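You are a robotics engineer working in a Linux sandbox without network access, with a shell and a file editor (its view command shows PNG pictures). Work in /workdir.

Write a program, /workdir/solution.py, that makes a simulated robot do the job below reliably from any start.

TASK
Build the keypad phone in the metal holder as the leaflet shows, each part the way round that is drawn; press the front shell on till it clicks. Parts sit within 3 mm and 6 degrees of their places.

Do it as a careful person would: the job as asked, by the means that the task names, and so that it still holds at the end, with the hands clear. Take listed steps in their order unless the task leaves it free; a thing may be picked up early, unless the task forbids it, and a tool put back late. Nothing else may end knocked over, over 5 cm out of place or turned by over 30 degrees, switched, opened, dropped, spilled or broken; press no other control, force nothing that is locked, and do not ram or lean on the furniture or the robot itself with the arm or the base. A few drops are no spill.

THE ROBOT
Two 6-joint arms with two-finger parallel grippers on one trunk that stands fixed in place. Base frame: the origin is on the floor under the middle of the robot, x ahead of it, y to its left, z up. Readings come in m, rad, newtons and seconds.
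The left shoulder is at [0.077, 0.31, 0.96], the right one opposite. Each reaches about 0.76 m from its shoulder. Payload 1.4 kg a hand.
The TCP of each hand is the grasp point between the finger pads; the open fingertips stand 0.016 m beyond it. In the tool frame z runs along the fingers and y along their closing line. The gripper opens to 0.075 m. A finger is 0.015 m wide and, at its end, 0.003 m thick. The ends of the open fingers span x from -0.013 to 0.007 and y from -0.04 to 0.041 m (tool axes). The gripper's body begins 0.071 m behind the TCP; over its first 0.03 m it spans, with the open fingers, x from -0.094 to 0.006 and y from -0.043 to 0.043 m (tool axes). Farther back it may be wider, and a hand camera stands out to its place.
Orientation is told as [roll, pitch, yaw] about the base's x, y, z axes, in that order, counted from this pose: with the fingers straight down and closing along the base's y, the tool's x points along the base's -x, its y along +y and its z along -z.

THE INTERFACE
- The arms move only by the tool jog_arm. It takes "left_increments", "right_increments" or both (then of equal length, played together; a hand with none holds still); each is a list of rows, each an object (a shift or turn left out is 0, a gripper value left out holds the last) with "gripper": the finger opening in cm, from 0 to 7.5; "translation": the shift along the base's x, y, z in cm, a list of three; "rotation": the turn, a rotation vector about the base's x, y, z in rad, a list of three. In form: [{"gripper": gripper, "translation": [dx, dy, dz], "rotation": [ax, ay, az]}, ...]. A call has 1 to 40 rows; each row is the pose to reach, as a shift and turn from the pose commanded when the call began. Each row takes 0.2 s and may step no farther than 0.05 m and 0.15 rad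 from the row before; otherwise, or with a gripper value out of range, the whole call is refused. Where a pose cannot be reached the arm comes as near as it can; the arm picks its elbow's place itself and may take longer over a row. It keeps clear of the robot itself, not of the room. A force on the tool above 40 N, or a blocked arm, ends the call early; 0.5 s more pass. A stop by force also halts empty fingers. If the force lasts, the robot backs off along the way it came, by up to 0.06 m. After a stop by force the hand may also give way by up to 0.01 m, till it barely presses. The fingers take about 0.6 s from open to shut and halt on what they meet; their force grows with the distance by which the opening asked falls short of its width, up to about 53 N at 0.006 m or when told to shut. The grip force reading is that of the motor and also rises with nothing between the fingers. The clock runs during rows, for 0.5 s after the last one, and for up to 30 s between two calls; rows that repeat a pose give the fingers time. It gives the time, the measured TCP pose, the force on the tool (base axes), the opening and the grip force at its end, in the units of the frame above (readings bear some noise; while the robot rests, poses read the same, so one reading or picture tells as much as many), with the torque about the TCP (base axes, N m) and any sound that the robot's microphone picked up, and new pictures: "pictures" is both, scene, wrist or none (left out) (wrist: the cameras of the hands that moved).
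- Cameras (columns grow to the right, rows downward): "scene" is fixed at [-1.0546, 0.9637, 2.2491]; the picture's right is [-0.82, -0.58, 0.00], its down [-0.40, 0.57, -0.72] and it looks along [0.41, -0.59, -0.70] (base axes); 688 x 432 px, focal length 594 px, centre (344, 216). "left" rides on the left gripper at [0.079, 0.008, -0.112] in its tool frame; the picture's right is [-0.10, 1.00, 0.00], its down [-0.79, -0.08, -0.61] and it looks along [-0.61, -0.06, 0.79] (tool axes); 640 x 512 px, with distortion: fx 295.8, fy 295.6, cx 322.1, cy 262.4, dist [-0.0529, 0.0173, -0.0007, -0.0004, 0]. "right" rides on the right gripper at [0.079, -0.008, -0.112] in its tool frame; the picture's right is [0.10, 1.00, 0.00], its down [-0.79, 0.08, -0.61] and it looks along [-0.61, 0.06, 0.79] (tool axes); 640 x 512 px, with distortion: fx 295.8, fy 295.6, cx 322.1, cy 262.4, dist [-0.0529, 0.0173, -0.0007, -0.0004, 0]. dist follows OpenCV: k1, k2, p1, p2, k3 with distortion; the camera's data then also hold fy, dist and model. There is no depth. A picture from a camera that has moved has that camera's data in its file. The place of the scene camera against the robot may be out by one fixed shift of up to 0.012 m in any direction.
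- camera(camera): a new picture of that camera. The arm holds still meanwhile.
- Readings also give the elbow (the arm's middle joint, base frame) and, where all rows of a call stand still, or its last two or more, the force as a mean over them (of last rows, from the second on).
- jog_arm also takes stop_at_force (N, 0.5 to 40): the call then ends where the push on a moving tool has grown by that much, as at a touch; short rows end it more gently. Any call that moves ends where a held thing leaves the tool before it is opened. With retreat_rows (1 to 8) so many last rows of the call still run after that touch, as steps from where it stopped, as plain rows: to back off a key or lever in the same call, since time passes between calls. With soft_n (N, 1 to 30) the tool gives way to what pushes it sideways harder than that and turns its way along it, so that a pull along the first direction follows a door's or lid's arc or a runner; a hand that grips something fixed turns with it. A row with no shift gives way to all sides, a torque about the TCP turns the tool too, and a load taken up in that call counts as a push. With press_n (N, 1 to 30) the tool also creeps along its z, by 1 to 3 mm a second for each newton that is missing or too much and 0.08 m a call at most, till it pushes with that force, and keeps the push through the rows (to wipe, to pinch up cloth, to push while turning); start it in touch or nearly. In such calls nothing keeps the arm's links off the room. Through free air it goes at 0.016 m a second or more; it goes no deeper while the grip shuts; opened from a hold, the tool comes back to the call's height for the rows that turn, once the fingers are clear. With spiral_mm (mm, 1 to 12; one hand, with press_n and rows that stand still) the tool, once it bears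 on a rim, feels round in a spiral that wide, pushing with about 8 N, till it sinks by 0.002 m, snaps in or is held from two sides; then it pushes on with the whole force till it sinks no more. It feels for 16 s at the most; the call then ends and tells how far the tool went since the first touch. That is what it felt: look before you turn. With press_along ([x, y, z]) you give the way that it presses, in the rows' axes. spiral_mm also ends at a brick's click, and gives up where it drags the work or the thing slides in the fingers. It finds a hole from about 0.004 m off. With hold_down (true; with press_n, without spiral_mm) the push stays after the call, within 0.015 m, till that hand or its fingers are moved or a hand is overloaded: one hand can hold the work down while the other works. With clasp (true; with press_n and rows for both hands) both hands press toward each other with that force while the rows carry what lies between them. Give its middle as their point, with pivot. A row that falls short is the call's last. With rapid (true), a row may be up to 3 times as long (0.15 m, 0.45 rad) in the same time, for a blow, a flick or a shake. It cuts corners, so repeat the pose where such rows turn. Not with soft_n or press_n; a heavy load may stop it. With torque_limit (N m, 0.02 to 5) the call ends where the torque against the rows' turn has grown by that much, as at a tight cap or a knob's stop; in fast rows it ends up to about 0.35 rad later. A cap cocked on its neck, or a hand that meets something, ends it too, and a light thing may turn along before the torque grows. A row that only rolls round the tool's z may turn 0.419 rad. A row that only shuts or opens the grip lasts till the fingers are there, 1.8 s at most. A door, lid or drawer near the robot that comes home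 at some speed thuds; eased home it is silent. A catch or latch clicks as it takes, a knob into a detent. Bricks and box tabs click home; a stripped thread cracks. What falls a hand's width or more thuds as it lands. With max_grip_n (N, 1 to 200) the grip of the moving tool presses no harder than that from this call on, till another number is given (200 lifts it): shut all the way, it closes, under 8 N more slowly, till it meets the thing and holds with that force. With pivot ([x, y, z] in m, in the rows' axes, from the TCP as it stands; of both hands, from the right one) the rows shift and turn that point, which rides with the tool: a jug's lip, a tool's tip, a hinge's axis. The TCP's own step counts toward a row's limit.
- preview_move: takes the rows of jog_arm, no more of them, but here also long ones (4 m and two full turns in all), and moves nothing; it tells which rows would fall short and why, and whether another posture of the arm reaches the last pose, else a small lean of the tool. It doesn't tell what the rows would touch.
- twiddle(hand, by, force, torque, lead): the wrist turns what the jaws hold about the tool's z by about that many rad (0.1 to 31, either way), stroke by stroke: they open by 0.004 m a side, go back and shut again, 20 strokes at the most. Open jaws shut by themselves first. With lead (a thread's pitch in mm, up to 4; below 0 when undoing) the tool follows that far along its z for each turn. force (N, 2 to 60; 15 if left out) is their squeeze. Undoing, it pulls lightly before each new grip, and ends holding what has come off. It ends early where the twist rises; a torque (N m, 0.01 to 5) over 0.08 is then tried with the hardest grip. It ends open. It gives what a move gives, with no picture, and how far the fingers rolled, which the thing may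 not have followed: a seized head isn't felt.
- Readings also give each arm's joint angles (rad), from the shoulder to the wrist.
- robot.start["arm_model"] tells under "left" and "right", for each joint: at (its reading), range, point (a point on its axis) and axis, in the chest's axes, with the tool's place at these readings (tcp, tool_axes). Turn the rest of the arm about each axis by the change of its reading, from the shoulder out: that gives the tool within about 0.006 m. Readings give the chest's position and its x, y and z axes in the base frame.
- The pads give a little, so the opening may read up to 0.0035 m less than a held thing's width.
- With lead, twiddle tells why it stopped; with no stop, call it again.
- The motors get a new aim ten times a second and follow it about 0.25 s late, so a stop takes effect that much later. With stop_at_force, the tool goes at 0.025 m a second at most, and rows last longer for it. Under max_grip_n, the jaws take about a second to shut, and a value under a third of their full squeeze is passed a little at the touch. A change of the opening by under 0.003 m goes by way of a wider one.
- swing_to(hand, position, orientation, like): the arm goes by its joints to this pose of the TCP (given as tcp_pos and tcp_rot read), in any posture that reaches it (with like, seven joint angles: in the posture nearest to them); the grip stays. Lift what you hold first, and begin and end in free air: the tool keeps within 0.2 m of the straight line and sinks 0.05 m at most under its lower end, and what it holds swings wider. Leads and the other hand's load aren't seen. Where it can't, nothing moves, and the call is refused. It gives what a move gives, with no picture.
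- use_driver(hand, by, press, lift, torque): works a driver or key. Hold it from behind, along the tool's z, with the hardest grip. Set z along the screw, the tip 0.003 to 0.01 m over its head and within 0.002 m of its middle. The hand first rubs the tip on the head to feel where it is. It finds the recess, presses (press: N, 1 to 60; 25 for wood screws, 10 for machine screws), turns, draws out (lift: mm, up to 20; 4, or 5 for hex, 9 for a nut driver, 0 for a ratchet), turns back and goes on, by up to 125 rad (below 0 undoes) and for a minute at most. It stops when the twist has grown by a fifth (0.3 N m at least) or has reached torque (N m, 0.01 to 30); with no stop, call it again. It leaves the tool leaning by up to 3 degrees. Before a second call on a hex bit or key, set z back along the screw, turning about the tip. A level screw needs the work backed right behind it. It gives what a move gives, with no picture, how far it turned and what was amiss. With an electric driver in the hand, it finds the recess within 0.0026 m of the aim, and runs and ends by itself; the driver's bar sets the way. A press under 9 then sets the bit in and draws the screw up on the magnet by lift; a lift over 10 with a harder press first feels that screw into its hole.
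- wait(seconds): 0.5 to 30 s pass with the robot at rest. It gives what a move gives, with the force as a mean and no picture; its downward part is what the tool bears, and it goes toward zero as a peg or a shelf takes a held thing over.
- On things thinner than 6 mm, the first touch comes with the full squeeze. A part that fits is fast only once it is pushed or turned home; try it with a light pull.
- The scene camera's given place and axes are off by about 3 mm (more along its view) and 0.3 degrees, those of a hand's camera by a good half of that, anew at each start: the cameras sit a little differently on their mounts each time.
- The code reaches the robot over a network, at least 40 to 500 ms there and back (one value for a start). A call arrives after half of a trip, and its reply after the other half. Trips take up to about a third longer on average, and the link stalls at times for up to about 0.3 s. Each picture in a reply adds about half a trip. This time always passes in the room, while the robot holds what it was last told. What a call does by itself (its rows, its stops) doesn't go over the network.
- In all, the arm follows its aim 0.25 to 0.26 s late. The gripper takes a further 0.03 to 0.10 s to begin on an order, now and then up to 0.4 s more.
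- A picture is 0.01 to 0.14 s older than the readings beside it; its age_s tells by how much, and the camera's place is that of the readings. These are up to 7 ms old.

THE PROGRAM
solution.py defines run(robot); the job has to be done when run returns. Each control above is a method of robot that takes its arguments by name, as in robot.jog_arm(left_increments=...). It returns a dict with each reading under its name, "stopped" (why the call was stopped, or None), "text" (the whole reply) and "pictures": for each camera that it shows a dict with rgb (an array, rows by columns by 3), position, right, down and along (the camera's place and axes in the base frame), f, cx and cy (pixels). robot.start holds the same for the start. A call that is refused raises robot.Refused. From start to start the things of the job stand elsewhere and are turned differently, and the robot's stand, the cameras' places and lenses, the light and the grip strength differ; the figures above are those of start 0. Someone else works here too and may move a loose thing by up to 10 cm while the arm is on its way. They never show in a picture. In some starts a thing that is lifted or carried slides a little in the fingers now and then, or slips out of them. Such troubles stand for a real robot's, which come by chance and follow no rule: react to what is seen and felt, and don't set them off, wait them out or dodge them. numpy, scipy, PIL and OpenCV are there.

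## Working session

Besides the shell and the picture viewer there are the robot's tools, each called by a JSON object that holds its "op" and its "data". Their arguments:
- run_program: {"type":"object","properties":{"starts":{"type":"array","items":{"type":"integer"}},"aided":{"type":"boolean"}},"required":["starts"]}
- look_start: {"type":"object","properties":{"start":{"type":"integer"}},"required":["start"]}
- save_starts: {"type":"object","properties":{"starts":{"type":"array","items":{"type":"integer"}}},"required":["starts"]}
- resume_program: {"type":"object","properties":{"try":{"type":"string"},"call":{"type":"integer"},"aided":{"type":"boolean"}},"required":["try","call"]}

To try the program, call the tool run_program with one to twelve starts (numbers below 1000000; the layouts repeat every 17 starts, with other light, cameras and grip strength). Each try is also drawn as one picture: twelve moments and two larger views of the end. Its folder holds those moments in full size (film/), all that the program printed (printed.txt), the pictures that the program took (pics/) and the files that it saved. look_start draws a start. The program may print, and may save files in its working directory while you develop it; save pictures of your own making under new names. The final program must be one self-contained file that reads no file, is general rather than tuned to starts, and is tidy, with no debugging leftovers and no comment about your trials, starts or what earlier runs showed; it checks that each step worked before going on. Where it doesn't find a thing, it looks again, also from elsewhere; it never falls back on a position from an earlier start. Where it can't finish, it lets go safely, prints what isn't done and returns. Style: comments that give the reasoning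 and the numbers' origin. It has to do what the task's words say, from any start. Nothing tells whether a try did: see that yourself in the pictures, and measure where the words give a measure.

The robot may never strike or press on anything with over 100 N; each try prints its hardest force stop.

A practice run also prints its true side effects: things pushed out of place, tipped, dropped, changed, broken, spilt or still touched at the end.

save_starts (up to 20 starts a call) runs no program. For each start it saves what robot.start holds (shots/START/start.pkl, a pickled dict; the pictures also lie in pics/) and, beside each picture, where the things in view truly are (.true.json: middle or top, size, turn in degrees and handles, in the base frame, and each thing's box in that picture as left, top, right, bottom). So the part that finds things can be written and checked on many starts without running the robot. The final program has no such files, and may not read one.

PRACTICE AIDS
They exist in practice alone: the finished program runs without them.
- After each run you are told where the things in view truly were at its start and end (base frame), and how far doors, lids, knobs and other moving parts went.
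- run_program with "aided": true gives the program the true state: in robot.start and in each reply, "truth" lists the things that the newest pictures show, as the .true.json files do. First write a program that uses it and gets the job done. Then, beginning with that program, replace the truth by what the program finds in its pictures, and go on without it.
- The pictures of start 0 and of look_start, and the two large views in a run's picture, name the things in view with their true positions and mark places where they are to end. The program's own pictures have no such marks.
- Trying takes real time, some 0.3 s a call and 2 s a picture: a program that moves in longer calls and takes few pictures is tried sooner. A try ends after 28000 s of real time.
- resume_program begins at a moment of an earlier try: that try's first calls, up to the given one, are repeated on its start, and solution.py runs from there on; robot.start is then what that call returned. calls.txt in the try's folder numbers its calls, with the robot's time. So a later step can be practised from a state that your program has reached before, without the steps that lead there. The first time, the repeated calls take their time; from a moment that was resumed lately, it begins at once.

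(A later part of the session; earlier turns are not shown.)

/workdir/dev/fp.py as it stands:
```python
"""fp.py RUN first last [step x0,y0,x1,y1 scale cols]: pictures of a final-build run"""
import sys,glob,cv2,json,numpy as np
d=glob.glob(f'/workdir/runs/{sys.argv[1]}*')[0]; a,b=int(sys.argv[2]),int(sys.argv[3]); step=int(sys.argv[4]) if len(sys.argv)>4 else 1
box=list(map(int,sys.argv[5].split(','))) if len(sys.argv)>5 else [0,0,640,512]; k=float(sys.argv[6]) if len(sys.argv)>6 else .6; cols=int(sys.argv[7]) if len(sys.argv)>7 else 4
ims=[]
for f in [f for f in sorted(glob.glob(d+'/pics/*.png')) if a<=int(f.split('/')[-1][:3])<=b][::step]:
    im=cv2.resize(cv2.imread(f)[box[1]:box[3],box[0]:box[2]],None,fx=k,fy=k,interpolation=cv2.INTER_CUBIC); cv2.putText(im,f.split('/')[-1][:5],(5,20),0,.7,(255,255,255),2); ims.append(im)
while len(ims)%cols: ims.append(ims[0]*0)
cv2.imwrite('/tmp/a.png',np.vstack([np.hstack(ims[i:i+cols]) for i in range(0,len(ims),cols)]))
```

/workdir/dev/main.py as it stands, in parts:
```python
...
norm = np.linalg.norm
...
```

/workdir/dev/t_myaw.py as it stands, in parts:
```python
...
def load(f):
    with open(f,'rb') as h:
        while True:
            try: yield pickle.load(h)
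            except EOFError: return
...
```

View /tmp/a.png

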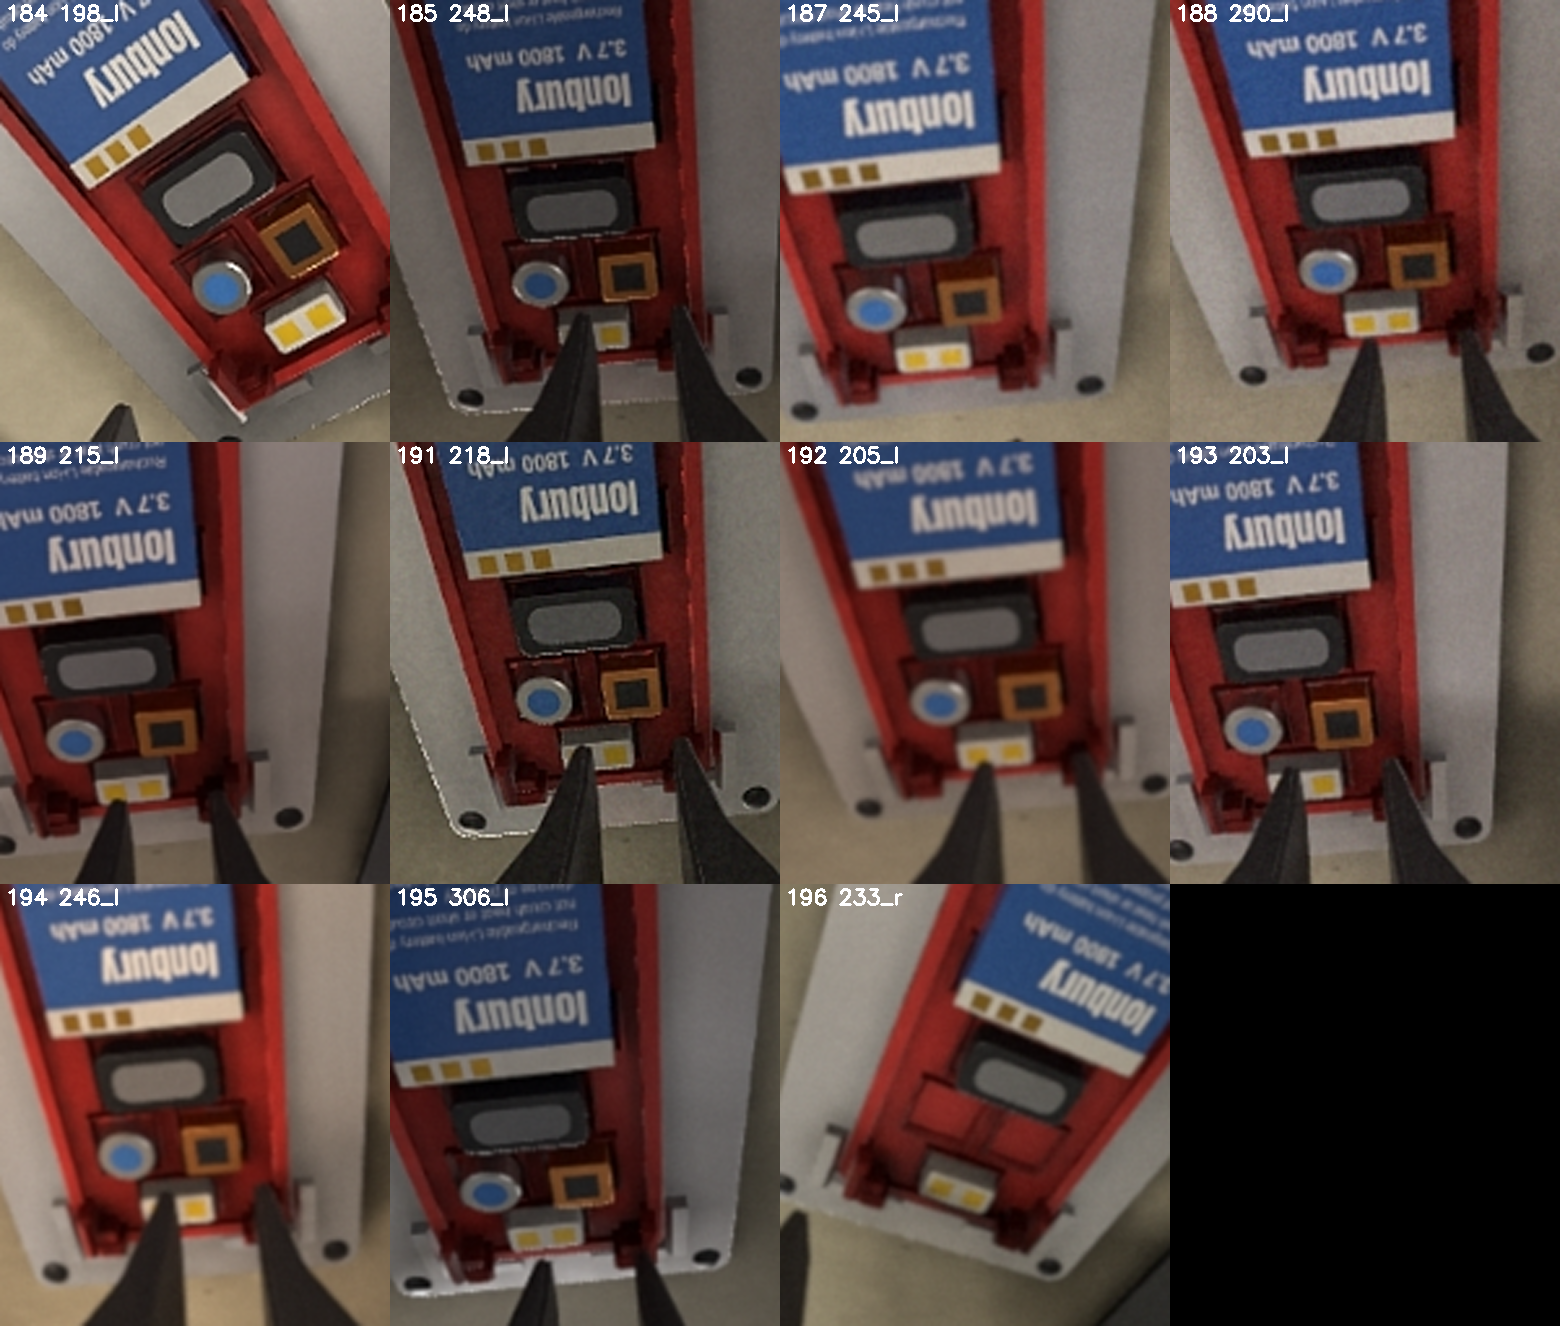

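View /workdir/runs/071_start187/film.png

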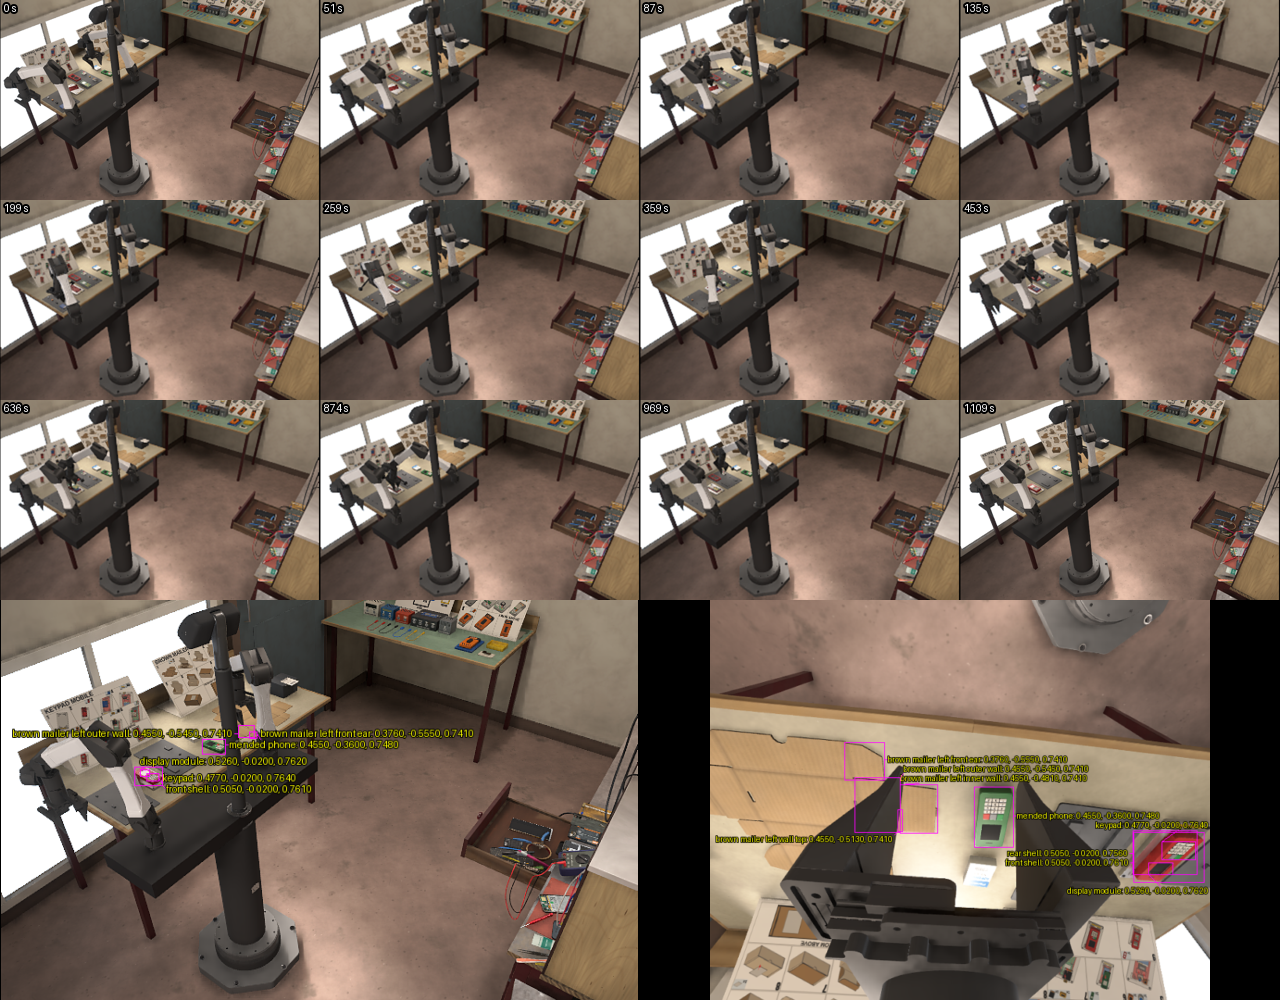

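```bash
cd /workdir; cat > dev/t_ear.py <<'E'
import sys,glob,cv2,json,numpy as np
H={0:(505,-20),9:(505,-20),16:(505,-20),1:(505,80),2:(405,-70),4:(405,30),15:(405,30),5:(455,-20),6:(405,80),12:(405,80),7:(455,130),8:(455,-70),10:(405,130),11:(405,-20),13:(355,30),14:(355,-20)}
ims=[]
for s in map(int,sys.argv[2:]):
    d=f'/workdir/runs/{sys.argv[1]}_start{s}'; hx,hy=H[s%17]; good=[]
    for f in sorted(glob.glob(d+'/pics/*_left.png')+glob.glob(d+'/pics/*_right.png'),key=lambda f:int(f.split('/')[-1].split('_')[0])):
        c=json.load(open(f[:-4]+'.json')); R=np.array([c['right'],c['down'],c['along']]); p=1000*np.array(c['position'])
        def px(x):
            v=R@(np.array(x)-p); return np.array([c['cx'],c['cy']])+c['f']*v[:2]/v[2],np.linalg.norm(v)
        u,dist=px((hx+30,hy,762))
        if not(165<dist<235 and abs(u[0]-322)<90 and 100<u[1]<225): continue
        im=cv2.imread(f).astype(int); b=px((hx+45,hy,762))[0].astype(int)
        w=im[max(0,b[1]-25):b[1]+25,b[0]-35:b[0]+35]
        if w.size and ((w[...,1]>1.3*w[...,2]+5)&(w[...,1]>w[...,0]+5)).mean()>.08: good.append((f,u.astype(int)))
    f,u=good[-1]; im=cv2.imread(f)[max(0,u[1]-105):,u[0]-75:u[0]+75][:180]; im=cv2.resize(im,None,fx=2.6,fy=2.6,interpolation=cv2.INTER_CUBIC)
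    cv2.putText(im,f'{s} {f.split("/")[-1][:5]}',(5,20),0,.7,(255,255,255),2); ims.append(im)
while len(ims)%4: ims.append(ims[0]*0)
cv2.imwrite('/tmp/a.png',np.vstack([np.hstack(ims[i:i+4]) for i in range(0,len(ims),4)]))
E
python dev/t_ear.py 071 185 188 191 193 194 196 187 192
```

```text
(no output)
```

View /tmp/a.png

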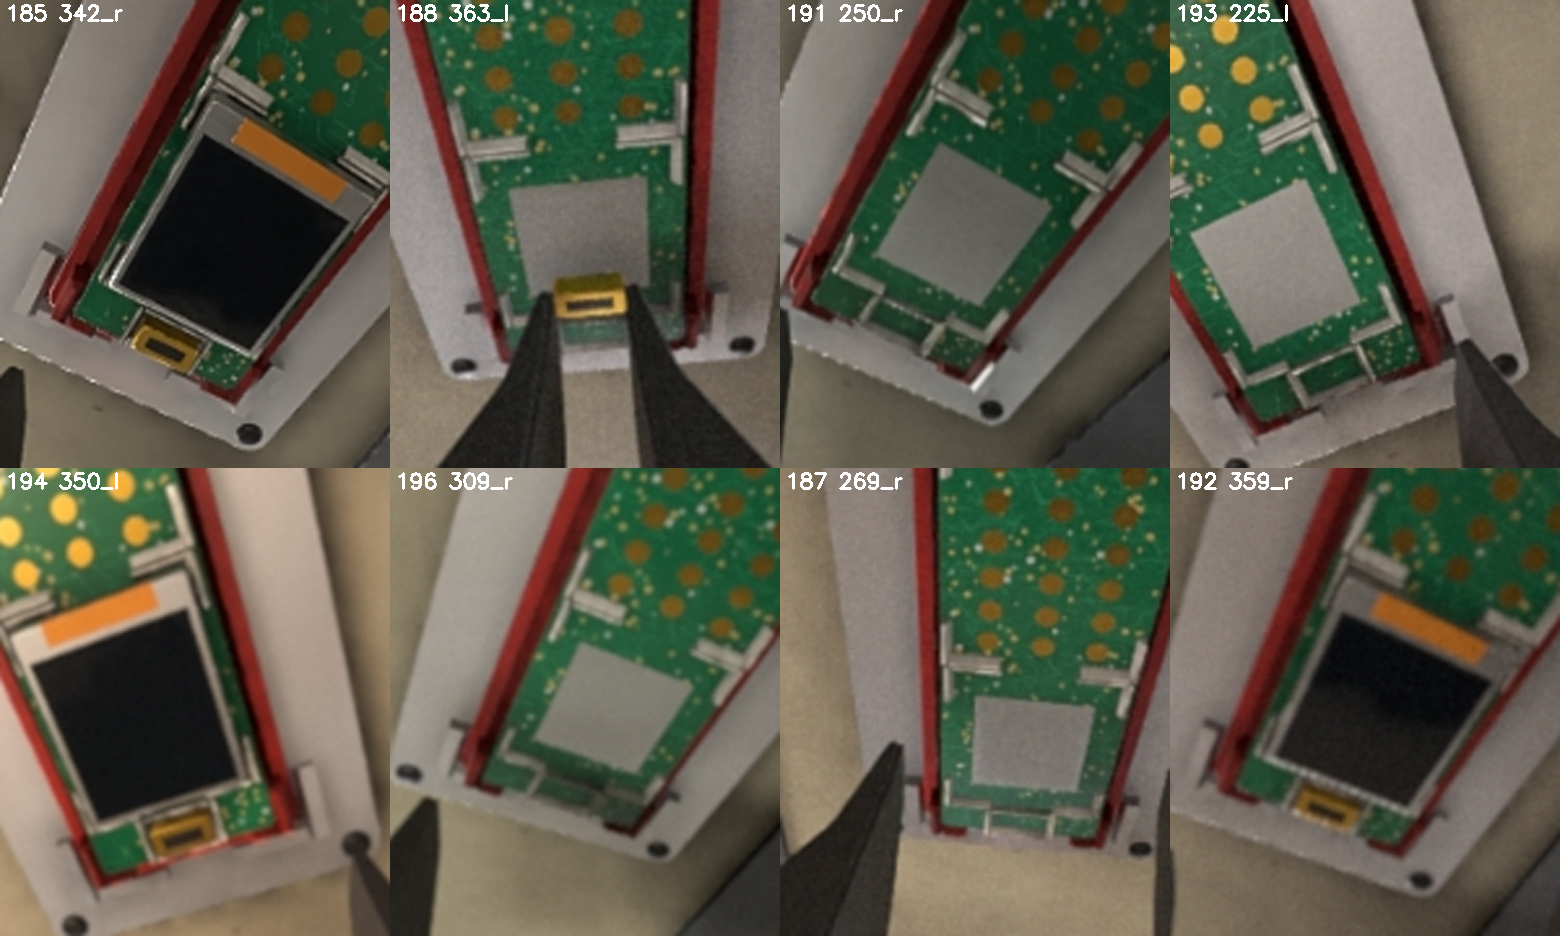

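```bash
cd /workdir; sed -i 's/if not(165<dist<235 and abs(u\[0\]-322)<90 and 100<u\[1\]<225)/if not(140<dist<250 and abs(u[0]-322)<170 and 105<u[1]<300)/; s/.mean()>.08/.mean()>.025/; s/f,u=good\[-1\]; im=cv2.imread(f)\[max(0,u\[1\]-105):,u\[0\]-75:u\[0\]+75\]\[:180\]/for f,u in good[-41::8][-6:]:\n     im=cv2.imread(f)[max(0,u[1]-75):,u[0]-75:u[0]+75][:150]/; s/fx=2.6,fy=2.6/fx=1.75,fy=1.75/; s/^    cv2.putText/     cv2.putText/; s/len(ims)%4/len(ims)%6/; s/ims\[i:i+4\]/ims[i:i+6]/; s/len(ims),4)/len(ims),6)/' dev/t_ear.py; python dev/t_ear.py 071 188 191 193 196
```

```text
(no output)
```

View /tmp/a.png

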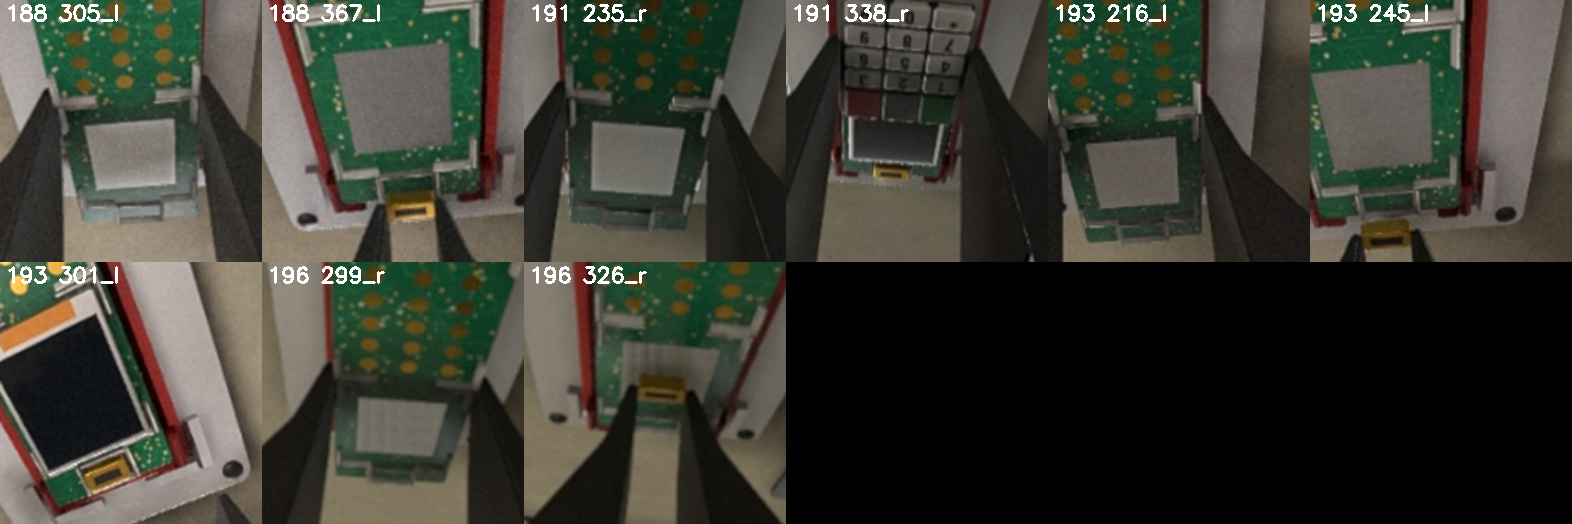

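```bash
cd /workdir; python dev/fp.py 071_start188 374 470 5 170,70,470,300 0.85 6; cp /tmp/a.png /tmp/b.png; python dev/fp.py 071_start196 333 400 3 170,70,470,300 0.85 6
```

```text
(no output)
```

View /tmp/b.png

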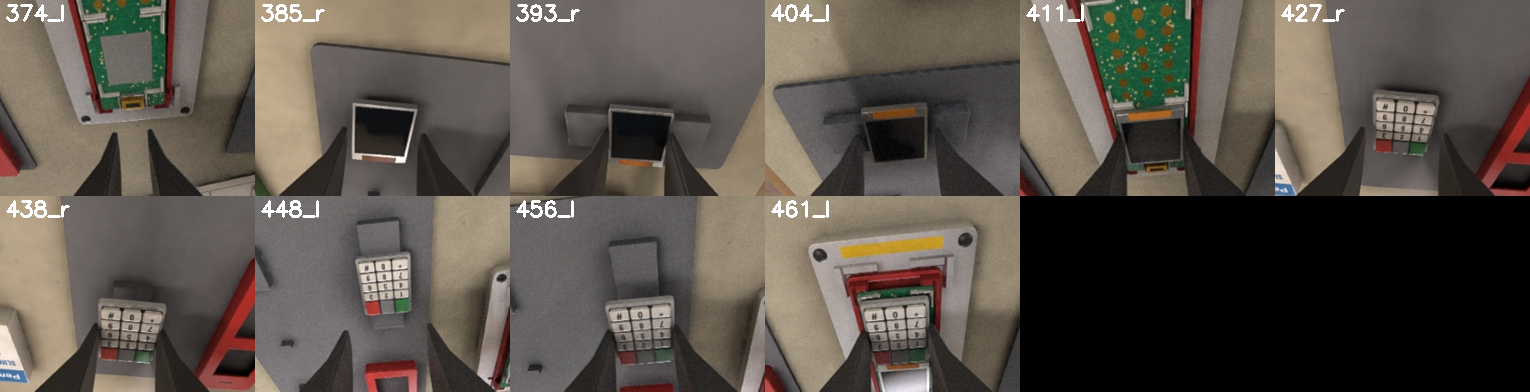

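View /tmp/a.png

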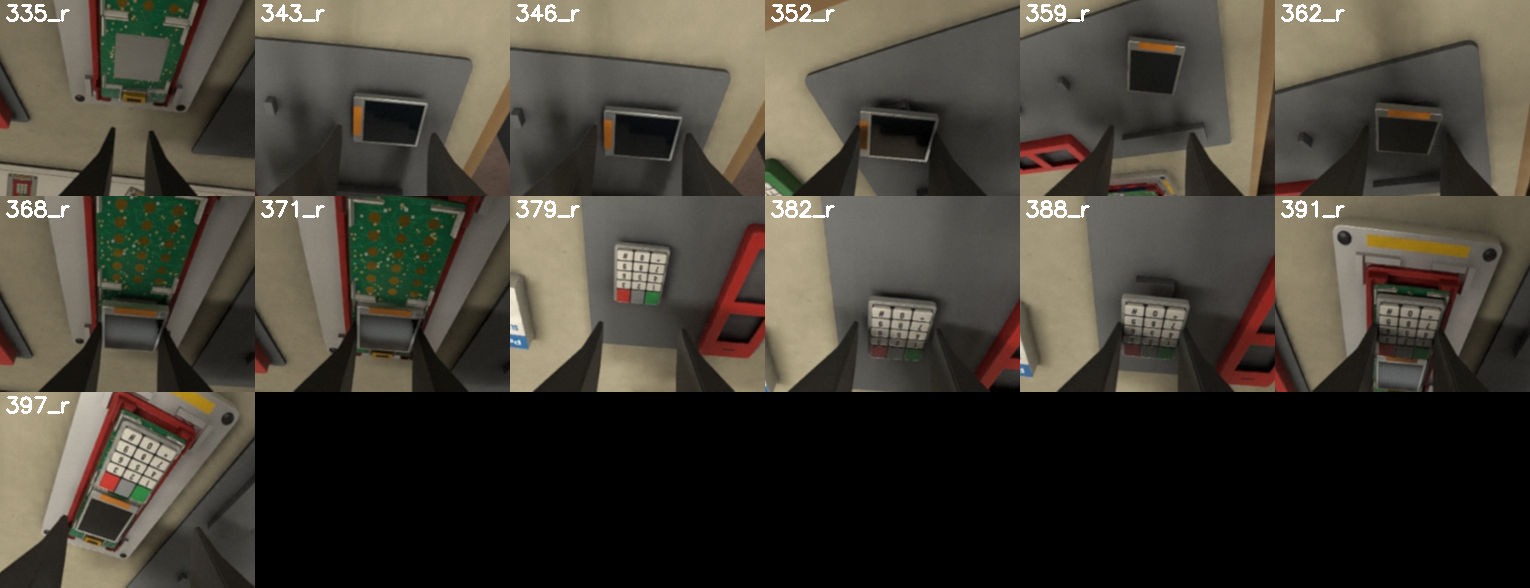

